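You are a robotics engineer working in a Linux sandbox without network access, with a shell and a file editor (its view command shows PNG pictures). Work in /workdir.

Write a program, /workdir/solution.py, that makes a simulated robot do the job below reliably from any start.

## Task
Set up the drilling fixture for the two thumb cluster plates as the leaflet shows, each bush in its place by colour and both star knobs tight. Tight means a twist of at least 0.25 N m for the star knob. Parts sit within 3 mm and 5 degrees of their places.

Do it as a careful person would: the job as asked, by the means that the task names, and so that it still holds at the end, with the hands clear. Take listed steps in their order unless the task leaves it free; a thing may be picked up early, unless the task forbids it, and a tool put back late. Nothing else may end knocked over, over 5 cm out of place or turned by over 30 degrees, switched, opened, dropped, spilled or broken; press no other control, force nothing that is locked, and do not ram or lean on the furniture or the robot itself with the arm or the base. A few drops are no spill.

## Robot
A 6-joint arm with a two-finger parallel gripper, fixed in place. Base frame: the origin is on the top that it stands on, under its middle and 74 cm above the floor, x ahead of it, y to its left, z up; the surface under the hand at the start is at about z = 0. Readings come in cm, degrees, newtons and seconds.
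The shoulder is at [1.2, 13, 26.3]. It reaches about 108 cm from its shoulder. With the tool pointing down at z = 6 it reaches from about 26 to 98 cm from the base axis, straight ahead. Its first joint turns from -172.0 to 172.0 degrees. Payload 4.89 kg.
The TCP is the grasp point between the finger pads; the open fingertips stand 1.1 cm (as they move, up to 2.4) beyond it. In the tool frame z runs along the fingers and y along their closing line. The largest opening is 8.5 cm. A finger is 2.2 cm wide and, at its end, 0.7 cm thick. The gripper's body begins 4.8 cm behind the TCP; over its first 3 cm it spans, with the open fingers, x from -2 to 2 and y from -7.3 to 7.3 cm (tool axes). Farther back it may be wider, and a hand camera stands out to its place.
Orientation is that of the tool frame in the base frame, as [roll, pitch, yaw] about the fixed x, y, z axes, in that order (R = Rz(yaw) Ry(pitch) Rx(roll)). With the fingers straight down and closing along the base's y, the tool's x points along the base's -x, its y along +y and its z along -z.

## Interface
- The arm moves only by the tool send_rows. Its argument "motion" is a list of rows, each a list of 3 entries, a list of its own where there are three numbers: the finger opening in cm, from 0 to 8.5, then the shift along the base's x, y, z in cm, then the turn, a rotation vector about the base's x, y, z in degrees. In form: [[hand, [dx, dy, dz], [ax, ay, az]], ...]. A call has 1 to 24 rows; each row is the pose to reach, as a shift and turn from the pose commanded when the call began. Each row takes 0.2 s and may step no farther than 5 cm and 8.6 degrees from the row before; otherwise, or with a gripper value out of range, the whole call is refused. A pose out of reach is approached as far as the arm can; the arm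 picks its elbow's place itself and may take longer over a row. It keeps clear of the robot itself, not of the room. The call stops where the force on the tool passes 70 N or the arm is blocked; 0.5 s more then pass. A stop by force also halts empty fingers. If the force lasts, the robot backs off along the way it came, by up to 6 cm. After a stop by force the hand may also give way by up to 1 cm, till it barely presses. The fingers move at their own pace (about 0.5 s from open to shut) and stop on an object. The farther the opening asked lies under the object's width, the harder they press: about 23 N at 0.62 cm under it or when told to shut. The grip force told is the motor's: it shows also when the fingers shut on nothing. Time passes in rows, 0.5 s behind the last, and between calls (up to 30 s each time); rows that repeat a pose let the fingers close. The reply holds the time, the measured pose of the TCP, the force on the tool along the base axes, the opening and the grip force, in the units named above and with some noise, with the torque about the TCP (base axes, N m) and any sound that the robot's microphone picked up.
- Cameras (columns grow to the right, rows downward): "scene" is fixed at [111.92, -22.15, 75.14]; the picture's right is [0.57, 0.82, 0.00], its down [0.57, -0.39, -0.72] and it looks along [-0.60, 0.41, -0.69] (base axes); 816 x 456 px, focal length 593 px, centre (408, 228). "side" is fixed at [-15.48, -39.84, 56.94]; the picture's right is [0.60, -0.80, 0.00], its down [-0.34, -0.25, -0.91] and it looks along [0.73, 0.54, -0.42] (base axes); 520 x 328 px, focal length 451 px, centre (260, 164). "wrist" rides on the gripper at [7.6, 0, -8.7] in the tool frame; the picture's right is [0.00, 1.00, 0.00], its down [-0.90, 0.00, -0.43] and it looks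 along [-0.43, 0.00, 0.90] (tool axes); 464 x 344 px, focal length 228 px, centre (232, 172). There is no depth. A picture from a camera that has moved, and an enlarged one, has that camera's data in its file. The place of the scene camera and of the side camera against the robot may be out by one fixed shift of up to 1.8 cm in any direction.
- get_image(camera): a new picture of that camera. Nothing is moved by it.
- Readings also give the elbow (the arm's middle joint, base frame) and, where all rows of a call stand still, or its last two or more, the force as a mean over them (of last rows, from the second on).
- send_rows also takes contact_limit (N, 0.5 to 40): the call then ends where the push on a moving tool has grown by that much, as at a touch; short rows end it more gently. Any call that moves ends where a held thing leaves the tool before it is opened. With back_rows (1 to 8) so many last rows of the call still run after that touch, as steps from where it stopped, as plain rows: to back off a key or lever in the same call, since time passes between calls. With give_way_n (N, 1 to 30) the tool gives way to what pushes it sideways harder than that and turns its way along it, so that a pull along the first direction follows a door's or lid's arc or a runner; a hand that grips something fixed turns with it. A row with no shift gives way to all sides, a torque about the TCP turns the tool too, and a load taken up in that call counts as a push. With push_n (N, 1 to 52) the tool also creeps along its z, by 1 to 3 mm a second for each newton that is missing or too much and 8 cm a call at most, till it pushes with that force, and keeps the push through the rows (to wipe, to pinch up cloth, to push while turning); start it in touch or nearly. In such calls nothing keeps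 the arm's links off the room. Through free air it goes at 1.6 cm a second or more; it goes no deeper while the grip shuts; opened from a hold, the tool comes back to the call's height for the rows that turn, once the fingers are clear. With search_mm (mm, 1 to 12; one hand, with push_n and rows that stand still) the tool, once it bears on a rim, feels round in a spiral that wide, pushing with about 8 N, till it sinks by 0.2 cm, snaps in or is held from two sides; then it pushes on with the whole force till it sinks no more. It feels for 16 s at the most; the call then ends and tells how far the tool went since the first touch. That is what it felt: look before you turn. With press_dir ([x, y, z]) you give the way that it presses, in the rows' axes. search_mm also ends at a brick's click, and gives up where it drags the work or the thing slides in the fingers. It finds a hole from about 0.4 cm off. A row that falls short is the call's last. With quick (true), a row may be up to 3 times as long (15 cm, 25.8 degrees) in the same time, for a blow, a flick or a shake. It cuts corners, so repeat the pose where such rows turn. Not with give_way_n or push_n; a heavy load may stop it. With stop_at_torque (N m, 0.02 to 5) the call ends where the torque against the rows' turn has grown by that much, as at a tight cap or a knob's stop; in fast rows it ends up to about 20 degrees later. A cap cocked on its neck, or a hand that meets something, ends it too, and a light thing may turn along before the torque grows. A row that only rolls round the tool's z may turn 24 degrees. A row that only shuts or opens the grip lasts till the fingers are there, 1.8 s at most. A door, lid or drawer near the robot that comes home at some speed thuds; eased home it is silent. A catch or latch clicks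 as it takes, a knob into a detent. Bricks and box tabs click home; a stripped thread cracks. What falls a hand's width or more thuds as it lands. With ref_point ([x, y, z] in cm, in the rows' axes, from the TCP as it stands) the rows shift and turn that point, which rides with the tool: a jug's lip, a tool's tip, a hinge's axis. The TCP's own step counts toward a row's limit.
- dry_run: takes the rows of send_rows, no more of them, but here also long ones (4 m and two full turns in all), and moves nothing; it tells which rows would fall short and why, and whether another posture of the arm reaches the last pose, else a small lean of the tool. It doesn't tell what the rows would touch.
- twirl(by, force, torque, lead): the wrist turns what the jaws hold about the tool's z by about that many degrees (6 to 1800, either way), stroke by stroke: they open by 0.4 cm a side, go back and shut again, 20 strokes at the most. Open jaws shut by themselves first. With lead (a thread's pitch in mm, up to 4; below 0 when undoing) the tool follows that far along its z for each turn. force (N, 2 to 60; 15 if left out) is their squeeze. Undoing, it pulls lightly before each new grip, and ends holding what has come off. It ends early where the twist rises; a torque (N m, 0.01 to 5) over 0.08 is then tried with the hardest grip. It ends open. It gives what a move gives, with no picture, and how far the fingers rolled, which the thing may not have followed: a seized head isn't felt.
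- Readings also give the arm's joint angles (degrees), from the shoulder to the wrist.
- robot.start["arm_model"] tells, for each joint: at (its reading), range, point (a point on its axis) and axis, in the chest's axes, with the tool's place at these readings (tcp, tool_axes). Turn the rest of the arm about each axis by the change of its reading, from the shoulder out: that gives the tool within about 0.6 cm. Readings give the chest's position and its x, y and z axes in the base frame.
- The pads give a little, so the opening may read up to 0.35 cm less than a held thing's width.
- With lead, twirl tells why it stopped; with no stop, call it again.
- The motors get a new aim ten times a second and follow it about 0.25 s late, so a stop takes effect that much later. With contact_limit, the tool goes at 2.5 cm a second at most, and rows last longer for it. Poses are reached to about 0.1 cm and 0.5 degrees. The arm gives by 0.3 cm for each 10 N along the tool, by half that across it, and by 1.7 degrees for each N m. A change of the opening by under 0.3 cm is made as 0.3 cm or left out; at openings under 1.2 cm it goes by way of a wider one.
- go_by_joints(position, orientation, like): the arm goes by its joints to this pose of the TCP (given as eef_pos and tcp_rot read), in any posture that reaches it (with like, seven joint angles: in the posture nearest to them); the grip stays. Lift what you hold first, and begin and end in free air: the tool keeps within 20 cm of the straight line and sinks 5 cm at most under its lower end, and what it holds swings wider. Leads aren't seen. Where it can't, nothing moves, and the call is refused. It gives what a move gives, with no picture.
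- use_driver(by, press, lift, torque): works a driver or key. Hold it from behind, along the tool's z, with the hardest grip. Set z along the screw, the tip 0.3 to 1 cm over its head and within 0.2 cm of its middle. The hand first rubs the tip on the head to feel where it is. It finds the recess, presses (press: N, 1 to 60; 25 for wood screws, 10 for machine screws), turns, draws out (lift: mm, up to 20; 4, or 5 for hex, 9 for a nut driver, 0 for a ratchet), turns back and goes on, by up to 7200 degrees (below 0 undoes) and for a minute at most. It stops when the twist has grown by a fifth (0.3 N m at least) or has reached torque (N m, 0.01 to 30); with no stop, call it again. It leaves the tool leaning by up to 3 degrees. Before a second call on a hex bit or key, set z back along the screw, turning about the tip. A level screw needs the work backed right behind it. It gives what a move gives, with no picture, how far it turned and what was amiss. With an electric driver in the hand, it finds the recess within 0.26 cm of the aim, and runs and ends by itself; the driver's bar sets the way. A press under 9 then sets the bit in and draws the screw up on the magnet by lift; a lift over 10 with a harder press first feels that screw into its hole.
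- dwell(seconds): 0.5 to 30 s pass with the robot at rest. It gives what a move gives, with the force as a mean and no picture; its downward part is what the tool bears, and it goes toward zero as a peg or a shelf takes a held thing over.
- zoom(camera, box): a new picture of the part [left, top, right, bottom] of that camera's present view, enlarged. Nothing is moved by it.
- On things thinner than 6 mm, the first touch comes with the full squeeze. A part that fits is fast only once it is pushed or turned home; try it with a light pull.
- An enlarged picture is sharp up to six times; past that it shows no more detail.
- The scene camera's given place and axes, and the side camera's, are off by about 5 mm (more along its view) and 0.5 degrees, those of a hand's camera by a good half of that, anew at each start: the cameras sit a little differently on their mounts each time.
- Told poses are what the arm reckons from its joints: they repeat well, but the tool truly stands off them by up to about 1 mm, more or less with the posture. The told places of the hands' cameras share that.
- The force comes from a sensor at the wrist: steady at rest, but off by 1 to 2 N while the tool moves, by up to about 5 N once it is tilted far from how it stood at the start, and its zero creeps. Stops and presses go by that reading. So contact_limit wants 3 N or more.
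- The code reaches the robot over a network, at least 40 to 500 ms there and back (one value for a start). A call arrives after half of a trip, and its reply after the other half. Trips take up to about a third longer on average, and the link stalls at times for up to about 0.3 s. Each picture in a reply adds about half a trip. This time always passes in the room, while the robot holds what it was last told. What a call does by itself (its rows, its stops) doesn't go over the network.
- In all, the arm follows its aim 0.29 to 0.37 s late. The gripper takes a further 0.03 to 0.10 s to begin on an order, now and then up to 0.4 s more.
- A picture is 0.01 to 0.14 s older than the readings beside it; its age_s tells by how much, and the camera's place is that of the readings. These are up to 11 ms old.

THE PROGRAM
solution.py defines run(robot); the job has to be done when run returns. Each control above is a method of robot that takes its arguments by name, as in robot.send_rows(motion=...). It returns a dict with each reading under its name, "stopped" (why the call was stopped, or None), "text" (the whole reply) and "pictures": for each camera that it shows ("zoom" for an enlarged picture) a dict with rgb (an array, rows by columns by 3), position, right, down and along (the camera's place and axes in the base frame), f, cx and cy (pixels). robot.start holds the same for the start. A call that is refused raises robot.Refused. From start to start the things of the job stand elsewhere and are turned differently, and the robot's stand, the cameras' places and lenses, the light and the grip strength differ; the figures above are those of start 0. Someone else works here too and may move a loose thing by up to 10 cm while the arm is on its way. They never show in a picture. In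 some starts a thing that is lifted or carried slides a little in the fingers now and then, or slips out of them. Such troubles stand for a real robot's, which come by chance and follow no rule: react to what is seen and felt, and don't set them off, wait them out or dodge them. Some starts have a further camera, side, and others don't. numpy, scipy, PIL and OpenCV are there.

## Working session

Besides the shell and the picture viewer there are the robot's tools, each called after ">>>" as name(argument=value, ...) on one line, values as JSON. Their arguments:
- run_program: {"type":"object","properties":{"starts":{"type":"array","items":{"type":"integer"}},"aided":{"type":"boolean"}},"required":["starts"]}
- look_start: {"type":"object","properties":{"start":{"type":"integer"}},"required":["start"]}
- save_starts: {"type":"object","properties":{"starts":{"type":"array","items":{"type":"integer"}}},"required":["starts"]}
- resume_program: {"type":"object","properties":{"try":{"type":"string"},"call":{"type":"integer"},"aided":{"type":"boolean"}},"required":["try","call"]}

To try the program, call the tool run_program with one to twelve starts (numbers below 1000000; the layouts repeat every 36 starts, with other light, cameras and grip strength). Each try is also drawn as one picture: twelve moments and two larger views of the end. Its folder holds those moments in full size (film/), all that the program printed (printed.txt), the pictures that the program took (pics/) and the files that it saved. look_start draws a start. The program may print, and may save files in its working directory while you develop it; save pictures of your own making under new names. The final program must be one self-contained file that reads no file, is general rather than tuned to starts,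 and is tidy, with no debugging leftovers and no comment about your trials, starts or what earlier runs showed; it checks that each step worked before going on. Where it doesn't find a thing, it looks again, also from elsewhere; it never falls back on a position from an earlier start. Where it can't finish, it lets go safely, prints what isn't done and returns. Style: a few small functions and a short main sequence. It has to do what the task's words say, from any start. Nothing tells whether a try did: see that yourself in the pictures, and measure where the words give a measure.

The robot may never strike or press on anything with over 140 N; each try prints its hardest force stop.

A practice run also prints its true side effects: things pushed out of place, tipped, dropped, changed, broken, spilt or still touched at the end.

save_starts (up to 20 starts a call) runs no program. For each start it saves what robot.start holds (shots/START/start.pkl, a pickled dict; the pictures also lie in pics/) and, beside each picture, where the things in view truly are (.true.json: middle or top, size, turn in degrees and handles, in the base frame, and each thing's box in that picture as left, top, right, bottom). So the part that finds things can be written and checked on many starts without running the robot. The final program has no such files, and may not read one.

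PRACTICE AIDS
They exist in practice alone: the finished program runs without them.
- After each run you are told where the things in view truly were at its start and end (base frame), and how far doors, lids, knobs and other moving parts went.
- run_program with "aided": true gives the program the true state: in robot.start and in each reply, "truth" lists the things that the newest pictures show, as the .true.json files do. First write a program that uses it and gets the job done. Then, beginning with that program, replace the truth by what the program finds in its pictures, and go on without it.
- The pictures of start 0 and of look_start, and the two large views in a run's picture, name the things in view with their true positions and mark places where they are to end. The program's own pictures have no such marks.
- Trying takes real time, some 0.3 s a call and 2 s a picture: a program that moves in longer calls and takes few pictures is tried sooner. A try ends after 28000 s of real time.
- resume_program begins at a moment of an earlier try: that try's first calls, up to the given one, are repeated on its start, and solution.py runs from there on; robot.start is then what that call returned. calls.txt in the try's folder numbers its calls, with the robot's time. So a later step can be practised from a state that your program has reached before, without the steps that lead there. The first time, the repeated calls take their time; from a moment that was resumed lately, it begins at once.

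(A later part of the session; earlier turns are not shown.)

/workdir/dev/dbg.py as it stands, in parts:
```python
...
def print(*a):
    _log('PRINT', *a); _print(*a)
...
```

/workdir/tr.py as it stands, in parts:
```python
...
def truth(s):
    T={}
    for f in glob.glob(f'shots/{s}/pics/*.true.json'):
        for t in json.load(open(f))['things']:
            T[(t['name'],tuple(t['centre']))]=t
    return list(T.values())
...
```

```bash
cd /workdir; cat dev/p5_bench.py dev/p6_plan.py
```

```text
# ---------------------------------------------------------------- what stands on the bench

VIEW_HEIGHT = 1.2
WORK_AREA = np.array([(-40.0, -36.0), (42.0, 34.0)])
PLATFORM = surface([(oblong(26.0, 34.7, 0.1, 2.5, -4.15, 0.6), 6.5, 10)], 1.0)
EASEL_HALF, EASEL_RISE = 21.2, np.array([0, 15.5, 27.0])
EASEL = np.vstack([sheet((-EASEL_HALF, 0, 0), (2 * EASEL_HALF, 0, 0), EASEL_RISE),
                   sheet((-60, 20, 0), (120, 0, 0), (0, 0, 60), 2.0)])
BEYOND_BENCH = sheet((49, -10, 0), (0, 50, 0), (0, 0, 28), 1.5)


def find_easel(view):
    """The middle of the leaflet's foot: paper behind it, bare bench before and beside it."""
    grid = np.stack(np.meshgrid(np.arange(-25, 25.01, 1 / view.scale),
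                                np.arange(-5, 5.01, 1 / view.scale)), -1)
    best = (0.0, None)
    for yaw in range(-8, 9):
        u, v = np.moveaxis(grid @ frame(yaw=yaw)[:2, :2], -1, 0)
        paper = (abs(u) < EASEL_HALF) & (v > 0) & (v < 1.2)
        bare = (abs(u) < EASEL_HALF + 2) & (abs(v) < 1.2) & ~paper
        score = sum(cv2.filter2D(view.classes[colour], -1, (mask / mask.sum()).astype(np.float32))
                    for colour, mask in (("grey", paper), ("bench", bare))) / 2
        score[:int(view.size[1] / 2 + 8 * view.scale)] = 0
        if score.max() > best[0]:
            cell = np.unravel_index(score.argmax(), score.shape)[::-1]
            best = score.max(), view.pose @ frame(*apply(inv(view.pose), view.points(cell)), yaw)
    return best[1] if best[0] > 0.7 else None


def stance(kind, spot, support, yaw, tilt=0):
    """The pose of a part that rests at this height, with its middle over the spot."""
    pose = frame(yaw=yaw, pitch=tilt)
    low = apply(pose, kind.hull)[:, 2].min() if tilt else 0
    return frame(*(spot[:2] - apply(pose, kind.middle)[:2]), support - low) @ pose


class Bench:
    """The fixture, the leaflet's easel, the rack, and the loose and the fitted parts."""

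    def __init__(self, camera, fixture):
        self.camera, self.fixture = camera, fixture
        self.easel = self.rack = self.map = None
        self.loose, self.fitted = [], []

    def obstacles(self, without=None):
        points = [PLATFORM, apply(self.fixture, BEYOND_BENCH), apply(self.fixture, BASE.skin)]
        points += [apply(self.easel, EASEL)] if self.easel is not None else []
        points += [apply(self.rack, RACK.skin)] if self.rack is not None else []
        points += [apply(p.pose, p.kind.skin) for p in self.loose + self.fitted if p is not without]
        points += [apply(p.pose, PLATE_STAND) for p in self.loose if p.kind is PLATE]
        return np.vstack(points)

    def in_work_area(self, point, picture):
        """Whether a sighting lies on the bench, and not on the leaflet or the platform."""
        x, y, _ = apply(inv(self.fixture), point)
        ray = point + np.linspace(0, 0.7, 50)[:, None] * (picture.eye - point)
        u, v, z = apply(inv(self.easel), ray).T
        on_leaflet = (abs(u) < EASEL_HALF) & (v * EASEL_RISE[2] > z * EASEL_RISE[1])
        on_platform = (ray[:, 0] < 15.5) & (abs(ray[:, 1] + 4.2) < 17.4) & (ray[:, 2] < 10)
        return ((WORK_AREA[0] < (x, y)).all() and ((x, y) < WORK_AREA[1]).all()
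                and not on_leaflet.any() and not on_platform.any())

    def on_rack(self, point):
        return self.rack is not None and covers(Part(RACK, self.rack), point)

    def supports(self, kind, point):
        """The heights at which a part's foot may be here."""
        if self.on_rack(point):
            return [FOOT_ON_RACK.get(kind, RACK.height)]
        return [1.4, 0.0] if kind is PLATE else [0.0]

    def identify(self, kind, spot, picture):
        """The best pose for a part that was sighted at this spot, and how well it fits."""
        point, yaw = spot[:3, 3], bearing(spot[:, 0])
        turns = {1: (0, 180), 6: (0, 20, 40)}.get(kind.order, (0,))
        poses = [stance(kind, picture.shifted(point, z + kind.height), z, yaw + turn)
                 for z in self.supports(kind, point) for turn in turns]
        fits = [fit(kind, pose, [picture], span=0.6) for pose in poses]
        if max(share for _, share in fits) < 0.8:
            point = picture.shifted(point, kind.radius)
            fits += [fit(kind, stance(kind, point, 0, yaw, tilt), [picture], span=0.6)
                     for tilt in kind.tilts for yaw in range(0, 360, 30)]
        return max(fits, key=lambda result: result[1] - 0.08 * (tilt_of(result[0]) > 10))

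    def find_rack(self, view):
        guesses = [(at_height(spot, 0), picture) for _, spot, picture in sightings(view, RACK, 0.7)]
        guesses += [(self.rack, p) for p in view.pictures if self.rack is not None]
        for guess, picture in guesses:
            pose, share = fit(RACK, guess, [picture], span=0.8)
            if share > 0.75:
                self.rack = pose
                return

    def standing_pins(self, view):
        for x, y in RACK_SPOTS if self.rack is not None else []:
            pin = Part(PIN, self.rack @ frame(x, y, FOOT_ON_RACK[PIN]))
            picture, top = view.picture_at(pin.middle), apply(pin.pose, [0, 0, PIN.height])
            if picture and view.share("grey", picture.shifted(top, VIEW_HEIGHT), 0.2) > 0.25:
                yield pin

    def sighted_parts(self, view, taken):
        """The parts in a top view that are none of those taken."""
        found = []

        def is_new(point):
            return not any(covers(part, point) for part in taken + found)
        for kind in KINDS[:-1]:
            for score, spot, picture in sightings(view, kind):
                point = spot[:3, 3]
                is_rack = kind is BOARD and self.on_rack(point)
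                if is_new(point) and not is_rack and self.in_work_area(point, picture):
                    pose, share = self.identify(kind, spot, picture)
                    if score + share > 1.2:
                        found.append(Part(kind, pose))
        return found + [pin for pin in self.standing_pins(view) if is_new(pin.middle)]

    def update(self, view):
        """Takes in what a top view shows, and returns the loose parts in it."""
        self.find_rack(view)
        found = self.sighted_parts(view, [Part(BASE, self.fixture)])
        self.loose = found + [old for old in self.loose
                              if not view.shows(apply(old.pose, old.kind.hull))
                              and not any(covers(new, old.middle) for new in found)]
        return found


def covers(part, point):
    """Whether a point lies within a part's outline, as seen from above."""
    offset = apply(inv(frame(*part.middle, bearing(part.pose[:, 0]))), point)[:2]
    return (abs(offset) < part.kind.half + 0.3).all()


# ---------------------------------------------------------------- planning

HAND_BOXES = np.array([[(-3.9, 0, -16.0), (3.9, 3.9, -8.5)],          # body
                       [(-5.5, 0, -12.2), (-3.0, 1.9, -7.3)],         # its connector
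                       [(3.0, 0, -13.5), (9.9, 2.4, -8.0)],           # camera
                       [(-5.0, 0, -31.0), (5.0, 5.0, -16.0)]])        # wrist
GAPS = (0.6, 0.3)                       # between a pad and the part as the hand comes and goes


def hand_boxes(opening):
    return np.vstack([finger_boxes(opening), HAND_BOXES])


def clearance(pose, boxes, points, upward=1.0):
    """The least gap from boxes, mirrored in y, to the points and the bench. Gaps along the
    boxes' z count `upward` times."""
    middles, halves = boxes.mean(1), np.ptp(boxes, axis=1) / 2
    lowest = pose[2, 3] + middles @ (pose[2, 0], -abs(pose[2, 1]), pose[2, 2]) - halves @ abs(pose[2, :3])
    x, y, z = apply(inv(pose), points).T[:, None]
    (mx, my, mz), (hx, hy, hz) = middles.T[..., None], halves.T[..., None]
    gaps = np.maximum(np.maximum(abs(x - mx) - hx, abs(abs(y) - my) - hy), (abs(z - mz) - hz) * upward)
    return min(lowest.min() * upward, gaps.min(initial=9.0))


def near(points, pose, radius):
    return points[length(points[:, :2] - pose[:2, 3]) < radius + 0.8 * points[:, 2]]


class Grasp:
    """A pose of the tool in a part's frame, and how poor a hold it gives."""

    def __init__(self, kind, side, lean, slide, depth):
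        (spin, self.width, half), (bottom, top) = side, kind.flank
        tips = frame(yaw=spin) @ frame(slide, 0, (bottom + top) / 2, 0, lean) @ DOWN @ frame(z=depth)
        self.lean, self.tool = lean, tips @ frame(z=-tip_reach(self.width))
        along = np.clip(slide + np.linspace(-0.9, 0.9, 7), -half, half)
        flank = [(x, 0, z) for x in along for z in np.linspace(bottom, top, 14)]
        x, _, z = apply(inv(tips) @ frame(yaw=spin), flank).T
        self.hold = np.mean((abs(x) < 1.0) & (z < 0))
        self.cost = abs(lean) / 15 + 0.7 * abs(slide) + 5 * (1 - self.hold) + 0.5 * abs(depth)
        # A thin part is let go this far over its seat, for the fingertips stand out below it.
        self.drop = max(0.0, 0.15 - apply(tips, [(-1.1, 0, 0), (1.1, 0, 0)])[:, 2].min())


@cache
def grasps(kind):
    steepest = 72 if kind.tilts else 54
    depths = np.arange(np.ptp(kind.flank) / 2 + 0.02, -0.4, -0.12)
    options = [Grasp(kind, side, lean, slide, depth) for side in kind.sides
               for slide in (range(-4, 5) if side[2] > 5 else np.linspace(-1, 1, 3) * max(0.45, side[2] / 3))
               for lean in range(-steepest, steepest + 1, 6) for depth in depths]
    return sorted((grasp for grasp in options if grasp.hold > 0.33), key=lambda grasp: grasp.cost)


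def turns(order):
    return [frame(yaw=yaw) for yaw in range(0, 360, 360 // order if order else 15)]


class Access:
    """How the hand gets at a part that has this pose: the tool's pose and the fingers' opening."""

    def __init__(self, pose, grasp, points):
        self.pose, self.tool, self.width, self.cost = pose, pose @ grasp.tool, grasp.width, np.inf
        if abs(self.tool[2, 1]) < 0.1 and in_reach(self.tool) and in_reach(raised(self.tool, 8)):
            shut = clearance(self.tool, finger_boxes(grasp.width), points, 2.5)
            for gap in GAPS if shut > 0.2 else ():
                opening = grasp.width + 2 * gap
                room = min(shut, clearance(self.tool, hand_boxes(opening), points, 2.5))
                cost = 6 * max(0.0, 0.55 - room) + 2 * (GAPS[0] - gap) + abs(posture(self.tool)[2]) / 300
                if room > 0.2 and cost < self.cost:
                    self.cost, self.opening = cost, opening


def best_access(pose, order, grasp, points):
    return min((Access(pose @ turn, grasp, points) for turn in turns(order)),
               key=lambda access: access.cost)


def plan(arm, bench, part, goal, order, most_lean, ceiling=12.0):
    """The best way to bring a part to a goal whose turn is free by this order of symmetry:
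    (cost, grasp, access to take it, access to leave it), or None."""
    kind, best = part.kind, None
    points = np.vstack([bench.obstacles(without=part), PLATFORM - (0, 0, 3.5)])
    here, there = near(points, part.pose, 11), near(points, goal, 11)
    for grasp in grasps(kind):
        if grasp.cost >= ceiling:
            break
        if abs(grasp.lean) > most_lean:
            continue
        take = best_access(part.pose, kind.order, grasp, here)
        if grasp.cost + take.cost >= ceiling:
            continue
        leave = best_access(raised(goal, grasp.drop), order, grasp, there)
        cost = grasp.cost + take.cost + leave.cost
        if cost < ceiling and arm.can_follow(raised(take.tool, 8), take.tool):
            ceiling, best = cost, (cost, grasp, take, leave)
    return best


def free_spot(bench, part):
    """A place on the bare bench, within easy reach, where a part can be set down."""
    bare = cv2.distanceTransform((bench.map.classes["bench"] > 0.5).astype(np.uint8), cv2.DIST_L2, 5)
    spots = bench.map.points(np.argwhere(bare > 6 * bench.map.scale)[::7, ::-1]) * (1, 1, 0)
    for other in bench.loose:
        spots = spots[length(spots - other.middle) > other.kind.radius + 6]
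    spots = spots[abs(length(spots - SHOULDER * (1, 1, 0)) - 58) < 16]
    if not len(spots):
        raise Trouble("no free place on the bench")
    cost = length(spots - part.middle) + length(spots - bench.fixture[:3, 3])
    return frame(*spots[cost.argmin()])


def route(bench, start, goal, opening, load=None):
    """Poses that lead up, across and down to the goal, clear of everything."""
    points, boxes = bench.obstacles(), hand_boxes(opening)

    def room(tool):
        close = near(points, tool, 16)
        gap = clearance(tool, boxes, close) if in_reach(tool, 0.2) else -9.0
        if load is None:
            return gap
        box = np.array([[(-load.kind.half[0], 0, 0), (*load.kind.half, load.kind.height)]])
        return min(gap, clearance(tool @ load.pose, box, close))
    first, last = (min(1.0, room(tool) - 0.15) for tool in (start, goal))
    options = product((0, 1.5, 3, 5, 8, 12, 18, 26), (0, 10), (0, 10))
    for rise, leave, come in sorted(options, key=lambda o: o[0] + (o[1] + o[2]) / 3):
        z = max(start[2, 3], goal[2, 3]) + rise
        poses = [start, pulled_in(bench, start, leave), pulled_in(bench, at_height(start, z), leave),
                 pulled_in(bench, at_height(goal, z), come), goal]
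        if all(room(tool) > margin for a, b, margin in zip(poses, poses[1:], (first, first, 1.0, last))
               for tool in rows_through([a, b], 1.5, 9.0)):
            return poses[1:]
    raise Trouble("no clear way")


def pulled_in(bench, tool, distance):
    """The same pose, this much nearer to the fixture's front, or more if that brings it in reach."""
    way = apply(bench.fixture, (0, -8, tool[2, 3])) - tool[:3, 3]
    poses = [frame(*(unit(way) * min(d, length(way)))) @ tool for d in range(distance, 40, 2)]
    return next((pose for pose in poses if in_reach(pose)), tool)
```

```bash
cd /workdir; cat dev/p7_do.py dev/p9_main.py dev/dbg.py
```

```text
# ---------------------------------------------------------------- looking

SAFE_HEIGHT = 38.0


def travel(arm, bench, goal, load=None):
    for pose in route(bench, arm.pose, goal, arm.width, load):
        if length(pose[:3, 3] - arm.pose[:3, 3]) > 0.15 or length(turn_of(pose @ inv(arm.pose))) > 0.5:
            arm.move(pose, 4.8 if load is None else 3.5)


def viewpoints(arm, point, distance, yaw=None):
    """Poses in reach from which the camera looks down at a point, the steepest first."""
    outward = bearing(point - SHOULDER) if yaw is None else yaw
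    for lean, turn in product((8, 0, 18, -8, -16, 28, -24, -32, -40), (0, -40, 40, -90, 90)):
        tool = viewpoint(point, distance, outward + turn, lean)
        if in_reach(tool, 1.5) and arm.can_follow(tool):
            yield tool


def look_from_high(arm, point, distance, yaw=None):
    """Goes over everything to a view of this point, and takes pictures."""
    for tool in viewpoints(arm, point, distance, yaw):
        tool = at_height(tool, max(tool[2, 3], SAFE_HEIGHT - 6))
        if in_reach(tool, 0.5):
            arm.move(tool)
            return True
    return False


def find_fixture(arm, camera):
    """Looks for the base where the scene camera is aimed, and then all round there."""
    scene = arm.robot.start["pictures"]["scene"]
    along = np.array(scene["along"])
    aim = scene["position"] - along * scene["position"][2] / along[2]
    around = frame(*aim, bearing(aim - SHOULDER))
    arm.move(at_height(arm.pose, SAFE_HEIGHT))
    arm.move(frame(*(apply(around, (-8, 0, SAFE_HEIGHT)) - arm.pose[:3, 3]) * 0.6) @ arm.pose)
    pictures = []
    for offset in [(0, 0, 0), (-22, 0, 0), (12, 0, 0), (-10, -22, 0), (-10, 15, 0)]:
        if look_from_high(arm, apply(around, offset), 52):
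            pictures += camera.wide()
            camera.bench = bench_colour(pictures)
            view = TopView(pictures, camera.bench, raised(around, BASE_TOP), (110, 110), 3)
            for _, spot, _ in sightings(view, BASE, 0.72):
                pose, share = fit(BASE, at_height(spot, 0), pictures, (1, 1, 0.5, 0, 0, 5), 1.0)
                if share > 0.45:
                    ahead = pose[:3, 0] @ (pose[:3, 3] - SHOULDER) > 0
                    return at_height(pose, 0) @ frame(yaw=0 if ahead else 180)
    raise Trouble("the fixture's base was not found")


def survey(arm, bench, shift=0.0):
    """Looks over the whole work area, and notes the easel and the loose parts."""
    camera, pictures = bench.camera, []
    arm.grip(MAX_OPENING)
    if bench.easel is not None:
        travel(arm, bench, pulled_in(bench, at_height(arm.pose, SAFE_HEIGHT - 6), 10))
    for x in (-24, 2, 27):
        point = apply(bench.fixture, (x + shift / 3, shift, 0))
        if look_from_high(arm, point, 45, bearing(bench.fixture[:, 0])):
            pictures += camera.wide()
    return pictures


def take_stock(bench, pictures):
    colour = bench.camera.bench = bench_colour(pictures)
    bench.map = TopView(pictures, colour, bench.fixture, (90, 76), 3)
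    if bench.easel is None:
        bench.easel = find_easel(bench.map)
    if bench.easel is None:
        raise Trouble("the leaflet was not found")
    bench.update(TopView(pictures, colour, raised(bench.fixture, VIEW_HEIGHT), (90, 76), 5))


def calibrate(arm, bench, overview):
    """Measures the base's pose and the error of the camera's mount, from three sides."""
    camera, pictures, seen = bench.camera, [], []
    corners = BASE.hull[::25]
    for x, yaw, lean in ((7, 60, 5), (0, -10, 15), (-7, -80, 5)):
        point = apply(bench.fixture, (x, 0, BASE_TOP))
        tool = viewpoint(point, 26, bearing(bench.fixture[:, 0]) + yaw, lean)
        travel(arm, bench, tool)
        pair = camera.wide()
        pose, _ = fit(BASE, bench.fixture, pair, (1, 1, 0.5, 0, 0, 5), 1.2)
        pose, share = fit(BASE, pose, pair, (1, 1, 0.5, 0, 0, 5), 0.6)
        pictures += pair
        seen += [(pair[0].told, apply(pair[0].to_camera @ pose, corners))] if share > 0.5 else []

    def misses(x):
        points = apply(bench.fixture @ frame(x[0], x[1], 0, x[2]), corners)
        return np.concatenate([x[3:]] + [(apply(inv(told @ twist(x[3:6], x[6:])), points) - there).ravel()
                                         for told, there in seen])
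    x = least_squares(misses, np.zeros(9)).x
    pose, pictures = bench.fixture @ frame(x[0], x[1], 0, x[2]), pictures + overview
    for picture in pictures:
        picture.correct(twist(x[3:6], x[6:]))
    for span in (0.25, 0.12):
        pose, share = fit(BASE, pose, pictures, (1, 1, 0, 0, 0, 3), span, (0.3, 0.3, 0.4, 0.3, 0.3, 0.3))
    if share < 0.6:
        raise Trouble("the fixture's base could not be measured")
    bench.fixture, camera.error = pose, inv(pictures[0].told) @ pictures[0].camera


def look_near(arm, bench, point):
    """Looks down at a point from nearby, and returns the loose parts around it."""
    for tool in viewpoints(arm, point, 30):
        if clearance(tool, hand_boxes(MAX_OPENING), bench.obstacles()) > 2:
            travel(arm, bench, tool)
            centre = frame(point[0], point[1], VIEW_HEIGHT)
            return bench.update(TopView([bench.camera.ahead()], bench.camera.bench, centre, (36, 36), 6))
    return []


def locate(arm, bench, kind):
    """Yields the loose parts of a kind, each one just seen from nearby."""
    for shift in (None, 0.0, -9.0, 6.0):
        if shift is not None:
            take_stock(bench, survey(arm, bench, shift))
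        known = [part.middle for part in bench.loose if part.kind is kind]
        for point in sorted(known, key=lambda p: length(p - bench.fixture[:3, 3])):
            found = [part for part in look_near(arm, bench, point) if part.kind is kind]
            if found:
                yield min(found, key=lambda part: length(part.middle - point))


# ---------------------------------------------------------------- handling

def lower(arm, tool, force, step=0.3):
    """Goes down to a pose or till it touches; returns the height that is still missing."""
    arm.glide(tool, step, contact_limit=force)
    return arm.pose[2, 3] - tool[2, 3]


def check_hold(arm, load):
    if abs(arm.width - load.width + 0.1) > 0.4:
        raise Trouble(f"the {load.kind.name} is not in the hand")


def pick(arm, bench, part, take):
    """Takes a part and lifts it clear; returns it with its pose in the tool's frame."""
    kind = part.kind
    above = kind.height + 1.0
    arm.opening = min(MAX_OPENING, take.opening + 2.0)
    travel(arm, bench, raised(take.tool, above))
    picture = bench.camera.close_up(kind, take.pose)
    pose, share = fit(kind, take.pose, [picture], (1, 1, 0, 0, 0, 10 * bool(kind.order)), 0.5)
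    if share < 0.45:
        raise Trouble(f"the {kind.name} is no longer where it was")
    tool = pose @ inv(take.pose) @ take.tool
    arm.opening = take.opening
    arm.move(raised(tool, above - 0.3))
    if lower(arm, tool, 6, 0.45) > 0.15:
        raise Trouble(f"the fingers met something beside the {kind.name}")
    arm.grip(0.0)
    load = Part(kind, inv(arm.pose) @ pose, take.width)
    check_hold(arm, load)
    bench.loose.remove(part)
    arm.move(raised(arm.pose, 2.0), 0.7)
    return load


def look_in_hand(arm, bench, load):
    """The held part's pose in the tool's frame, as the camera sees it now."""
    kind = load.kind
    check_hold(arm, load)
    picture = bench.camera.close_up(kind, arm.pose @ load.pose)
    pose = picture.tool @ load.pose
    level, share = fit(kind, pose, [picture], (0.3, 0.3, 0, 0, 0, 3 * bool(kind.order)), 0.3)
    loose, loose_share = fit(kind, pose, [picture], FREE, 0.8)
    if loose_share > share + 0.12:
        level, share = loose, loose_share
    return inv(picture.tool) @ level if share > 0.45 else load.pose


def seat(arm, bench, load, goal, entry):
    """Lowers a held part over its pin or into its hole."""
    for attempt in range(3):
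        load.pose = look_in_hand(arm, bench, load)
        tool = goal @ inv(load.pose)
        above = raised(tool, entry + 0.5 - goal[2, 3])
        arm.move(above)
        arm.move(above)
        missing = lower(arm, raised(tool, -0.1), 8) - 0.1
        if missing > 0.25:
            arm.send([arm.pose] * 3, push_n=10, search_mm=4, press_dir=[0, 0, -1])
            missing = arm.pose[2, 3] - tool[2, 3]
        check_hold(arm, load)
        if missing < 0.25:
            return
        arm.move(raised(arm.pose, above[2, 3] - arm.pose[2, 3] + 0.3), 0.7)
    raise Trouble(f"the {load.kind.name} does not go into its place")


def let_go(arm, opening, rise=4.0):
    arm.grip(opening)
    arm.move(raised(arm.pose, rise), 1.5)


def tighten(arm, bench, load, goal):
    """Screws a held knob down on its stud till it is tight."""
    load.pose = look_in_hand(arm, bench, load)
    tool = goal @ inv(load.pose)
    above = raised(tool, STUD_TOP + 0.5 - goal[2, 3])
    arm.move(above)
    arm.move(above)
    lower(arm, tool, 5, 0.2)
    for _ in range(6):
        arm.read(arm.robot.twirl(by=1800, force=20, torque=0.4, lead=PITCH_MM))
        if "torque asked for" in arm.text:
            return


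def is_fitted(bench, kind, goal):
    picture = bench.camera.close_up(kind, goal)
    poses = [goal @ frame(yaw=yaw) for yaw in ((0, 15, 30, 45) if kind is KNOB else (0,))]
    pose, share = max((fit(kind, pose, [picture]) for pose in poses), key=lambda result: result[1])
    return share > 0.4 and apart(pose, goal) < 0.3


def set_aside(arm, bench, part):
    """Sets a part down within easy reach, from where it can be taken better: upright if that
    can be done, else as it lies."""
    spot = free_spot(bench, part)
    lying = stance(part.kind, spot[:3, 3], 0, bearing(spot[:3, 3] - SHOULDER) + 90, tilt_of(part.pose))
    way = plan(arm, bench, part, spot, 0, 90) or plan(arm, bench, part, lying, part.kind.order, 90)
    if way is None:
        return False
    _, _, take, leave = way
    load = pick(arm, bench, part, take)
    travel(arm, bench, raised(leave.pose, 1.5) @ inv(load.pose), load)
    load.pose = look_in_hand(arm, bench, load)
    lower(arm, raised(leave.pose, -0.1) @ inv(load.pose), 4)
    let_go(arm, leave.opening)
    bench.loose.append(Part(part.kind, leave.pose))
    return True


def fit_one(arm, bench, kind, goal, entry):
    """One attempt to bring a part of this kind to its place; False if it was only set aside."""
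    for part in locate(arm, bench, kind):
        way = plan(arm, bench, part, goal, kind.order if kind is not KNOB else 0,
                   0 if kind is KNOB else 40)
        if way is None:
            if kind is not PIN and set_aside(arm, bench, part):
                return False
            continue
        _, _, take, leave = way
        load = pick(arm, bench, part, take)
        travel(arm, bench, at_height(leave.pose, entry + 1.2) @ inv(load.pose), load)
        if kind is KNOB:
            tighten(arm, bench, load, leave.pose)
        else:
            seat(arm, bench, load, leave.pose, entry)
        let_go(arm, leave.opening)
        if not is_fitted(bench, kind, goal):
            raise Trouble(f"the {kind.name} is not seen in its place")
        bench.fitted.append(Part(kind, goal))
        return True
    raise Trouble(f"no {kind.name} was found that can be taken")


# ---------------------------------------------------------------- the job

def prepare(arm):
    """Finds and measures everything on the bench."""
    camera = Camera(arm)
    bench = Bench(camera, find_fixture(arm, camera))
    overview = survey(arm, bench)
    take_stock(bench, overview)
    calibrate(arm, bench, overview)
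    bench.easel = None
    take_stock(bench, overview)
    return bench


def do_step(arm, bench, kind, goal, entry):
    for _ in range(6):
        try:
            if fit_one(arm, bench, kind, goal, entry):
                return
        except Trouble as trouble:
            print(f"Trying again: {trouble}.")
            let_go(arm, arm.width + 1.0, 5.0)
    raise Trouble(f"the {kind.name} could not be fitted")


def run(robot):
    arm = Arm(robot)
    steps = [(kind, frame(x, y, z), entry) for kind, places, z, entry in LEAFLET for x, y in places]
    try:
        bench = prepare(arm)
        while steps:
            kind, place, entry = steps[0]
            do_step(arm, bench, kind, bench.fixture @ place, entry)
            steps.pop(0)
        arm.move(raised(arm.pose, 15))
    except (Trouble, robot.Refused) as trouble:
        print(f"Stopped: {trouble}. Not fitted: {', '.join(kind.name for kind, _, _ in steps)}.")


# ================================================================ DEV ONLY
import pickle as _pk, time as _tm, traceback as _tb
np.set_printoptions(precision=2, suppress=True, linewidth=200)
_L = []; _T = []; _F = []; _S = {}
def _log(*a):
    _L.append("%6.1f c%-4d " % (_S.get('t', 0), _S.get('n', 0)) + " ".join(str(x) for x in a))
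def _fx(p):
    b = _S.get('bench')
    return (inv(b.fixture) @ p)[:3, 3] if b else p[:3, 3]
class _Robot:
    def __init__(s, r): s._r = r; s.start = r.start; s.Refused = r.Refused
    def __getattr__(s, name):
        f = getattr(s._r, name)
        def g(**k):
            rep = f(**k); _S['n'] = _S.get('n', 0) + 1
            if 'time_s' in rep: _S['t'] = rep['time_s']
            if 'truth' in rep and name == 'zoom': _S['truth'] = rep['truth']; _T.append((_S['n'], rep['truth']))
            extra = {a: b for a, b in k.items() if a not in ('motion', 'camera', 'box')}
            if name == 'dry_run':
                if 'fall short' in rep['text']: _S['dry'] = _S.get('dry', 0) + 1; _S['drytext'] = rep['text']
            elif name != 'zoom' and (rep.get('stopped') or name != 'send_rows' or 'search_mm' in k or 'push_n' in k or 'out of reach' in rep['text'] or 'sound' in rep['text'] or 'heard' in rep['text']):
                t = rep['text']; _log('   ', name, extra, '|', t[t.find('chest axes') + 64:][:230].replace('\n', ' '), _fx(frame(*rep['eef_pos'])), np.array(rep['wrist_force']), 'w', rep['gripper_width'], [(a, b) for a, b in rep.items() if 'sound' in a or 'hear' in a])
            return rep
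        return g
def _wrap(name, after):
    f = globals()[name]
    def g(*a, **k):
        t = _tm.process_time()
        r = f(*a, **k); after(r, a, _tm.process_time() - t); return r
    globals()[name] = g
import sys as _sys
def _fit(r, a, dt):
    who = _sys._getframe(2).f_code.co_name
    if who == '<genexpr>': who = _sys._getframe(3).f_code.co_name
    if who in ('identify', '<listcomp>', 'find_rack'): return
    d = r[0] @ inv(a[1]); m = apply(a[1], a[0].middle)
    _log('    fit', who, a[0].name, 'share %.2f' % r[1], 'd', apply(d, m) - m, 'rot', turn_of(d))
    _F.append(dict(who=who, n=_S['n'], kind=a[0].name, guess=a[1], pose=r[0], share=r[1],
                   pics=[dict(jpg=cv2.imencode('.png', p.rgb.astype(np.uint8))[1], focal=p.focal, centre=p.centre, told=p.told, camera=p.camera, opening=p.opening) for p in a[2][:1]]))
_wrap('fit', _fit)
_wrap('plan', lambda r, a, dt: _log('  plan', a[2].kind.name, _fx(a[2].pose), 'tilt %.0f' % tilt_of(a[2].pose), 'cpu %.1f dry %d' % (dt, _S.pop('dry', 0)), None if r is None else 'cost %.1f lean %d hold %.2f drop %.2f tool %s take %.1f/%.2f leave %.1f/%.2f' % (r[0], r[1].lean, r[1].hold, r[1].drop, r[1].tool[:3, 3], r[2].cost, r[2].opening, r[3].cost, r[3].opening)))
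_wrap('lower', lambda r, a, dt: _log('    lower missing %.2f' % r, 'w %.2f' % a[0].width))
_wrap('look_near', lambda r, a, dt: _log('  near', [(p.kind.name, _fx(p.pose).round(1).tolist()) for p in r]))
_wrap('take_stock', lambda r, a, dt: (_S.update(bench=a[0]), _log('stock', len(a[0].loose), [(p.kind.name, _fx(p.pose).round(1).tolist()) for p in a[0].loose], 'easel', _fx(a[0].easel))))
_wrap('calibrate', lambda r, a, dt: _log('cal', a[1].fixture[:3, 3], bearing(a[1].fixture[:, 0]).round(2), a[1].camera.error[:3, 3], turn_of(a[1].camera.error)))
_wrap('fit_one', lambda r, a, dt: _log('DONE' if r else 'ASIDE', a[2].name))
_print = print
def print(*a):
    _log('PRINT', *a); _print(*a)
_run = run
def run(robot):
    try:
        _run(_Robot(robot))
    except Exception:
        _log(_tb.format_exc()); _print(_tb.format_exc()[-900:])
    finally:
        open('log.txt', 'w').write("\n".join(_L) + "\n")
        b = _S.get('bench')
        _pk.dump(dict(truth=_T, fits=_F, fixture=b.fixture if b else None), open('fits.pkl', 'wb'))
        _print('t=%.0f' % _S.get('t', 0))

_lih = look_in_hand
def look_in_hand(arm, bench, load):
    r = _lih(arm, bench, load)
    p = bench.camera.take(0, 0, 464, 344)
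    pose, share = fit(BASE, bench.fixture, [p], (0.3, 0.3, 0, 0, 0, 0.5), 0.25)
    _log('    hover part at', _fx(arm.pose @ r), 'base seen at', _fx(pose), 'share %.2f' % share)
    return r
```

```bash
cd /workdir; cat lg.sh; cat dev/devlib.py; cat dev/d4.py; cat dev/c17.py; cat tr.py; ls runs; ls runs/013_start0 runs/013_start0/film; nproc; free -g
```

```text
#!/bin/bash
# lg.sh run pattern-context
grep -n -B${3:-6} -A${4:-2} -m${5:-1} "$2" runs/$1/log.txt | cut -c1-${W:-250}
import pickle,glob,sys,json
sys.path.append('/workdir')
from montage import montage
src=''.join(open(f).read() for f in sorted(glob.glob('/workdir/dev/p[0-9]_*.py')))
open('/tmp/prog.py','w').write(src); sys.path.append('/tmp')
from prog import *
np.set_printoptions(precision=2,suppress=True,linewidth=200)
COL=dict(dark=(0,0,0),grey=(200,200,200),yellow=(255,255,0),red=(255,0,0),wood=(160,100,30),bench=(60,110,200))
def paint(C): return np.clip(sum(C[k][...,None]*np.array(v) for k,v in COL.items()),0,255).astype(np.uint8)
def surveys():
    for f in sorted(glob.glob('/workdir/runs/009*/log.pkl'))+sorted(glob.glob('/workdir/runs/008*/log.pkl')):
        D=pickle.load(open(f,'rb'))
        for l in D['log']: l['P']=Picture(l['pic'],l['w'],np.eye(4))
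        D['name']=f.split('/')[-2][9:]; D['S']=[l['P'] for l in D['log'] if l['tag']=='s']; D['bench']=bench_colour(D['S'])
        yield D
NAMED={'backing board':BOARD,'thumb cluster plate':PLATE,'drill template':TEMPLATE,'clamp strap':STRAP,'clamp washer':WASHER,'locating pin':PIN,'wide drill bush':GOLD_BUSH,'narrow drill bush':BLACK_BUSH,'star knob':KNOB}
def overlay(P,items,gain=1.3):
    im=np.clip(255*(P.rgb/255)**.8*gain/1.3,0,255).astype(np.uint8).copy()
    for kind,pose,col in items:
        pts,_=visible_edges(kind,pose,P)
        for u in P.pixels(apply(pose,pts)):
            if np.isfinite(u).all() and abs(u).max()<2000: cv2.circle(im,tuple(np.round(u*16).astype(int).tolist()),10,col,-1,cv2.LINE_AA,4)
    return im
from devlib import *
def pic(d):
    P=Picture.__new__(Picture); P.rgb=cv2.imdecode(d['jpg'],1).astype(np.float32)
    P.smooth=cv2.GaussianBlur(np.sqrt(P.rgb),(0,0),0.9); P.grain=0.04+2.5*np.median(length(P.smooth[::4,1::4]-P.smooth[::4,::4]))
    P.focal,P.centre,P.told,P.opening=d['focal'],d['centre'],d['told'],d['opening']; P.tool=P.told@inv(CAMERA_MOUNT); P.correct(inv(d['told'])@d['camera']); P.fields={}; return P
K={k.name:k for k in KINDS+[BASE,RACK]}
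def fits(run,who=None,kind=None):
    for f in sorted(glob.glob(f'/workdir/runs/{run}/fits.pkl')):
        seen=set()
        for F in pickle.load(open(f,'rb'))['fits']:
            if (who is None or F['who']==who) and (kind is None or kind in F['kind']) and F['n'] not in seen:
                seen.add(F['n']); F['run']=f.split('/')[-2]; yield F
if __name__=='__main__':
    ims=[]
    for F in list(fits('013_*','look_in_hand','washer'))[::2]:
        P=pic(F['pics'][0]); c=P.pixels(apply(F['pose'],WASHER.middle)).astype(int)
        for im in (overlay(P,[]),overlay(P,[(WASHER,F['pose'],(255,0,0))])): ims.append(im[max(0,c[1]-95):c[1]+95,c[0]-105:c[0]+105])
    cv2.imwrite('/tmp/d.png',np.vstack([np.hstack(ims[0::2]),np.hstack(ims[1::2])])[...,::-1])
from devlib import *
import time
E=pickle.load(open('cal.pkl','rb'))
class A:
    def can_follow(s,*a): return True
for D in surveys():
    T,M=E[D['name']]
    for l in D['log']: l['P'].correct(M)
    B=Bench(type('C',(),{})(),T); take_stock(B,D['S']); out=[]
    for kind,places,z,entry in LEAFLET:
        for x,y in places:
            part=[p for p in B.loose if p.kind is kind][0]; goal=T@frame(x,y,z); t=time.time()
            w=plan(A(),B,part,goal,kind.order if kind is not KNOB else 0,0 if kind is KNOB else 40); tag=''
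            if w is None: w=plan(A(),B,part,free_spot(B,part),0,90); tag='R'
            B.loose.remove(part)
            if w:
                c,g,ta,le=w
                try: r=route(B,raised(ta.tool,2),raised(le.tool,(entry if not tag else .7)+1.2-le.pose[2,3]),g.width,Part(kind,inv(g.tool))); r='' if len(r)==3 and r[0][2,3]-r[-1][2,3]<3.1 else f'route{len(r)}:{r[0][2,3]-r[-1][2,3]:.0f}'
                except Trouble: r='NOROUTE'
                out.append(f"{kind.name[:3]}{tag} {c:.1f} l{g.lean} h{g.hold:.2f}"+(f' t{ta.cost:.1f}' if ta.cost>.6 else '')+(f' p{le.cost:.1f}' if le.cost>.6 else '')+(' %.0fs'%(time.time()-t) if time.time()-t>2 else '')+r)
            else: out.append(kind.name+' NONE')
            B.fitted.append(Part(kind,goal))
    print(D['name'],' | '.join(out))
import json,glob,sys,numpy as np
def truth(s):
    T={}
    for f in glob.glob(f'shots/{s}/pics/*.true.json'):
        for t in json.load(open(f))['things']:
            T[(t['name'],tuple(t['centre']))]=t
    return list(T.values())
if __name__=='__main__':
  for s in range(20):
    T=truth(s)
    print(s,len(T),'; '.join(f"{t['name'].replace('drill ','').replace('clamp ','').replace('thumb cluster ','').replace('locating ','').replace('star ','').replace('backing ','').replace(' bush','')} r{np.hypot(*t['centre'][:2]):.0f} z{t['centre'][2]}"+(f" TILT{t['tilt']} {t['size']}" if t['tilt'] else '') for t in sorted(T,key=lambda t:t['name'])))
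  import collections
  print(collections.Counter((t['name'],tuple(t['size'])) for s in range(20) for t in truth(s)))
  print(set(k for s in range(20) for t in truth(s) for k in t))
002_start0
003_start17
004_start0
005_start0
006_start0
007_start0
008_start12
008_start14
008_start2
009_start10
009_start13
009_start16
009_start17
009_start4
009_start5
009_start6
009_start8
010_start0
010_start12
010_start2
011_start10
011_start13
011_start6
012_start13
013_start0
013_start1
013_start11
013_start14
013_start15
013_start2
013_start3
013_start4
013_start5
013_start7
013_start8
013_start9
014_start9
015_start9
016_start1
runs/013_start0:
calls.txt
film
film.png
fits.pkl
log.txt
pics
printed.txt
solution.py

runs/013_start0/film:
00_0s.png
01_28s.png
02_57s.png
03_81s.png
04_100s.png
05_126s.png
06_150s.png
07_190s.png
08_224s.png
09_283s.png
10_333s.png
11_397s.png
2
               total        used        free      shared  buff/cache   available
Mem:               3           0           3           0           0           3
Swap:              0           0           0
```

View /workdir/start0/pics/000_scene.png

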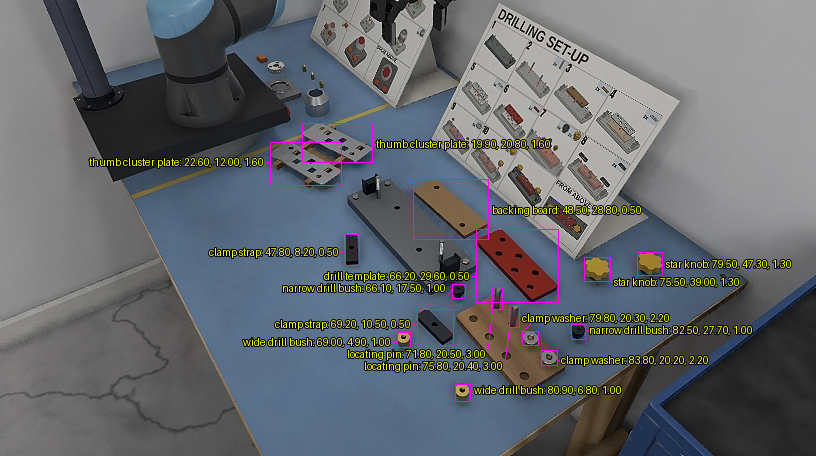

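```bash
cd /workdir; python3 -c "
from tr import *
for t in truth(0): print(t)
" | cut -c1-260; for s in 0 1 2 3 4 5 7 8 9 11 14 15; do echo -n "$s: "; grep -m1 ' cal ' runs/013_start$s/log.txt | cut -c1-80 | tr '\n' ' '; grep ' stock ' runs/013_start$s/log.txt | sed -n 2p | sed 's/.*easel/easel/'; done; ls shots
```

```text
{'name': 'backing board', 'centre': [48.5, 28.8, 0.5], 'size': [15.6, 5.6, 0.9], 'yaw': 2.0, 'tilt': 0, 'foot_top_z': [0.0, 0.9], 'box': [413, 179, 488, 239]}
{'name': 'thumb cluster plate', 'centre': [22.6, 12.0, 1.6], 'size': [15.6, 5.6, 0.3], 'yaw': 16.0, 'tilt': 0, 'foot_top_z': [1.4, 1.7], 'box': [270, 142, 341, 185]}
{'name': 'thumb cluster plate', 'centre': [19.9, 20.8, 1.6], 'size': [15.6, 5.6, 0.3], 'yaw': 18.0, 'tilt': 0, 'foot_top_z': [1.4, 1.7], 'box': [302, 123, 372, 162]}
{'name': 'drill template', 'centre': [66.2, 29.6, 0.5], 'size': [15.6, 5.6, 1.0], 'yaw': 177.0, 'tilt': 0, 'foot_top_z': [0.0, 1.0], 'box': [476, 229, 558, 302]}
{'name': 'wide drill bush', 'centre': [69.0, 4.9, 1.0], 'size': [2.0, 2.0, 1.9], 'yaw': -164.0, 'tilt': 0, 'foot_top_z': [0.0, 1.9], 'box': [397, 332, 410, 347]}
{'name': 'narrow drill bush', 'centre': [66.1, 17.5, 1.0], 'size': [2.0, 2.0, 1.9], 'yaw': 165.0, 'tilt': 0, 'foot_top_z': [0.0, 1.9], 'box': [452, 284, 465, 298]}
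{'name': 'narrow drill bush', 'centre': [82.5, 27.7, 1.0], 'size': [2.0, 2.0, 1.9], 'yaw': 157.0, 'tilt': 0, 'foot_top_z': [0.0, 1.9], 'box': [571, 324, 585, 339]}
{'name': 'wide drill bush', 'centre': [80.9, 6.8, 1.0], 'size': [2.0, 2.0, 1.9], 'yaw': -9.0, 'tilt': 0, 'foot_top_z': [0.0, 1.9], 'box': [455, 384, 470, 401]}
{'name': 'locating pin', 'centre': [71.8, 20.5, 3.0], 'size': [1.0, 1.0, 4.8], 'yaw': -1.0, 'tilt': 0, 'foot_top_z': [0.6, 5.4], 'box': [492, 287, 502, 309]}
{'name': 'clamp strap', 'centre': [47.8, 8.2, 0.5], 'size': [6.4, 2.2, 1.0], 'yaw': 151.0, 'tilt': 0, 'foot_top_z': [0.0, 1.0], 'box': [345, 234, 359, 265]}
{'name': 'clamp washer', 'centre': [79.8, 20.3, 2.2], 'size': [2.3, 2.3, 0.4], 'yaw': -1.0, 'tilt': 0, 'foot_top_z': [2.0, 2.4], 'box': [522, 331, 538, 345]}
{'name': 'locating pin', 'centre': [75.8, 20.4, 3.0], 'size': [1.0, 1.0, 4.8], 'yaw': -1.0, 'tilt': 0, 'foot_top_z': [0.6, 5.4], 'box': [509, 305, 519, 327]}
{'name': 'clamp strap', 'centre': [69.2, 10.5, 0.5], 'size': [6.4, 2.2, 1.0], 'yaw': -176.0, 'tilt': 0, 'foot_top_z': [0.0, 1.0], 'box': [417, 309, 453, 345]}
{'name': 'clamp washer', 'centre': [83.8, 20.2, 2.2], 'size': [2.3, 2.3, 0.4], 'yaw': -1.0, 'tilt': 0, 'foot_top_z': [2.0, 2.4], 'box': [541, 350, 557, 365]}
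{'name': 'star knob', 'centre': [75.5, 39.0, 1.3], 'size': [3.9, 3.8, 2.6], 'yaw': 83.0, 'tilt': 0, 'foot_top_z': [0.0, 2.6], 'box': [584, 257, 610, 281]}
{'name': 'star knob', 'centre': [79.5, 47.3, 1.3], 'size': [3.9, 3.8, 2.6], 'yaw': 12.0, 'tilt': 0, 'foot_top_z': [0.0, 2.6], 'box': [637, 252, 662, 275]}
0:   31.9 c31   cal [49.83 18.55  0.  ] 0.01 [ 0.12 -0.1  -0.15] [-0.19 -0.08 -0.06 easel [-0.17 20.17  0.  ]
1:   34.3 c31   cal [ 51.92 -25.74   0.  ] -44.99 [-0.08 -0.19  0.56] [ 0.09 -0.3   easel [ 0.17 18.17  0.  ]
2:   36.9 c35   cal [ 18.41 -44.96   0.  ] -90.02 [-0.26  0.17 -0.97] [ 0.23 -0.17  easel [ 3.5  18.83  0.  ]
3:   38.4 c31   cal [54.98 23.55  0.  ] -0.0 [0.1  0.28 0.35] [-0.17  0.1   0.16] easel [-8.5  19.17  0.  ]
4:   37.7 c31   cal [ 52.   -25.83   0.  ] -44.97 [-0.07  0.14 -0.1 ] [ 0.06 -0.22  easel [-0.17 20.17  0.  ]
5:   42.6 c32   cal [59.92 18.49  0.  ] 0.0 [ 0.06 -0.13 -0.68] [-0.19 -0.04  0.09] easel [ 0.5  18.83  0.  ]
7:   37.3 c31   cal [54.79 23.53  0.  ] -0.09 [-0.02 -0.01  0.18] [-0.11  0.29  0.4 easel [-0.17 19.5   0.  ]
8:   45.6 c31   cal [ 51.95 -25.75   0.  ] -45.01 [-0.03 -0.27  0.07] [-0.06  0.05  easel [-0.17 20.17  0.  ]
9:   35.1 c31   cal [ 52.01 -11.67   0.  ] -44.97 [-0.03  0.07 -0.34] [-0.14  0.02  easel [ 2.83 19.17  0.  ]
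11:   34.9 c32   cal [ 59.07 -18.65   0.  ] -45.0 [0.03 0.51 0.37] [ 0.08 -0.2   0.2 easel [-8.5 18.5  0. ]
14:   34.2 c31   cal [55.08 18.51  0.  ] 0.01 [-0.02 -0.29  0.24] [ 0.32 -0.69  0.13 easel [-5.17 19.5   0.  ]
15:   32.5 c31   cal [ 52.01 -25.85   0.  ] -44.99 [ 0.25  0.35 -0.36] [-0.19  0.24  easel [ 0.17 20.17  0.  ]
0
1
10
11
12
13
14
15
16
17
18
19
2
3
4
5
6
7
8
9
```

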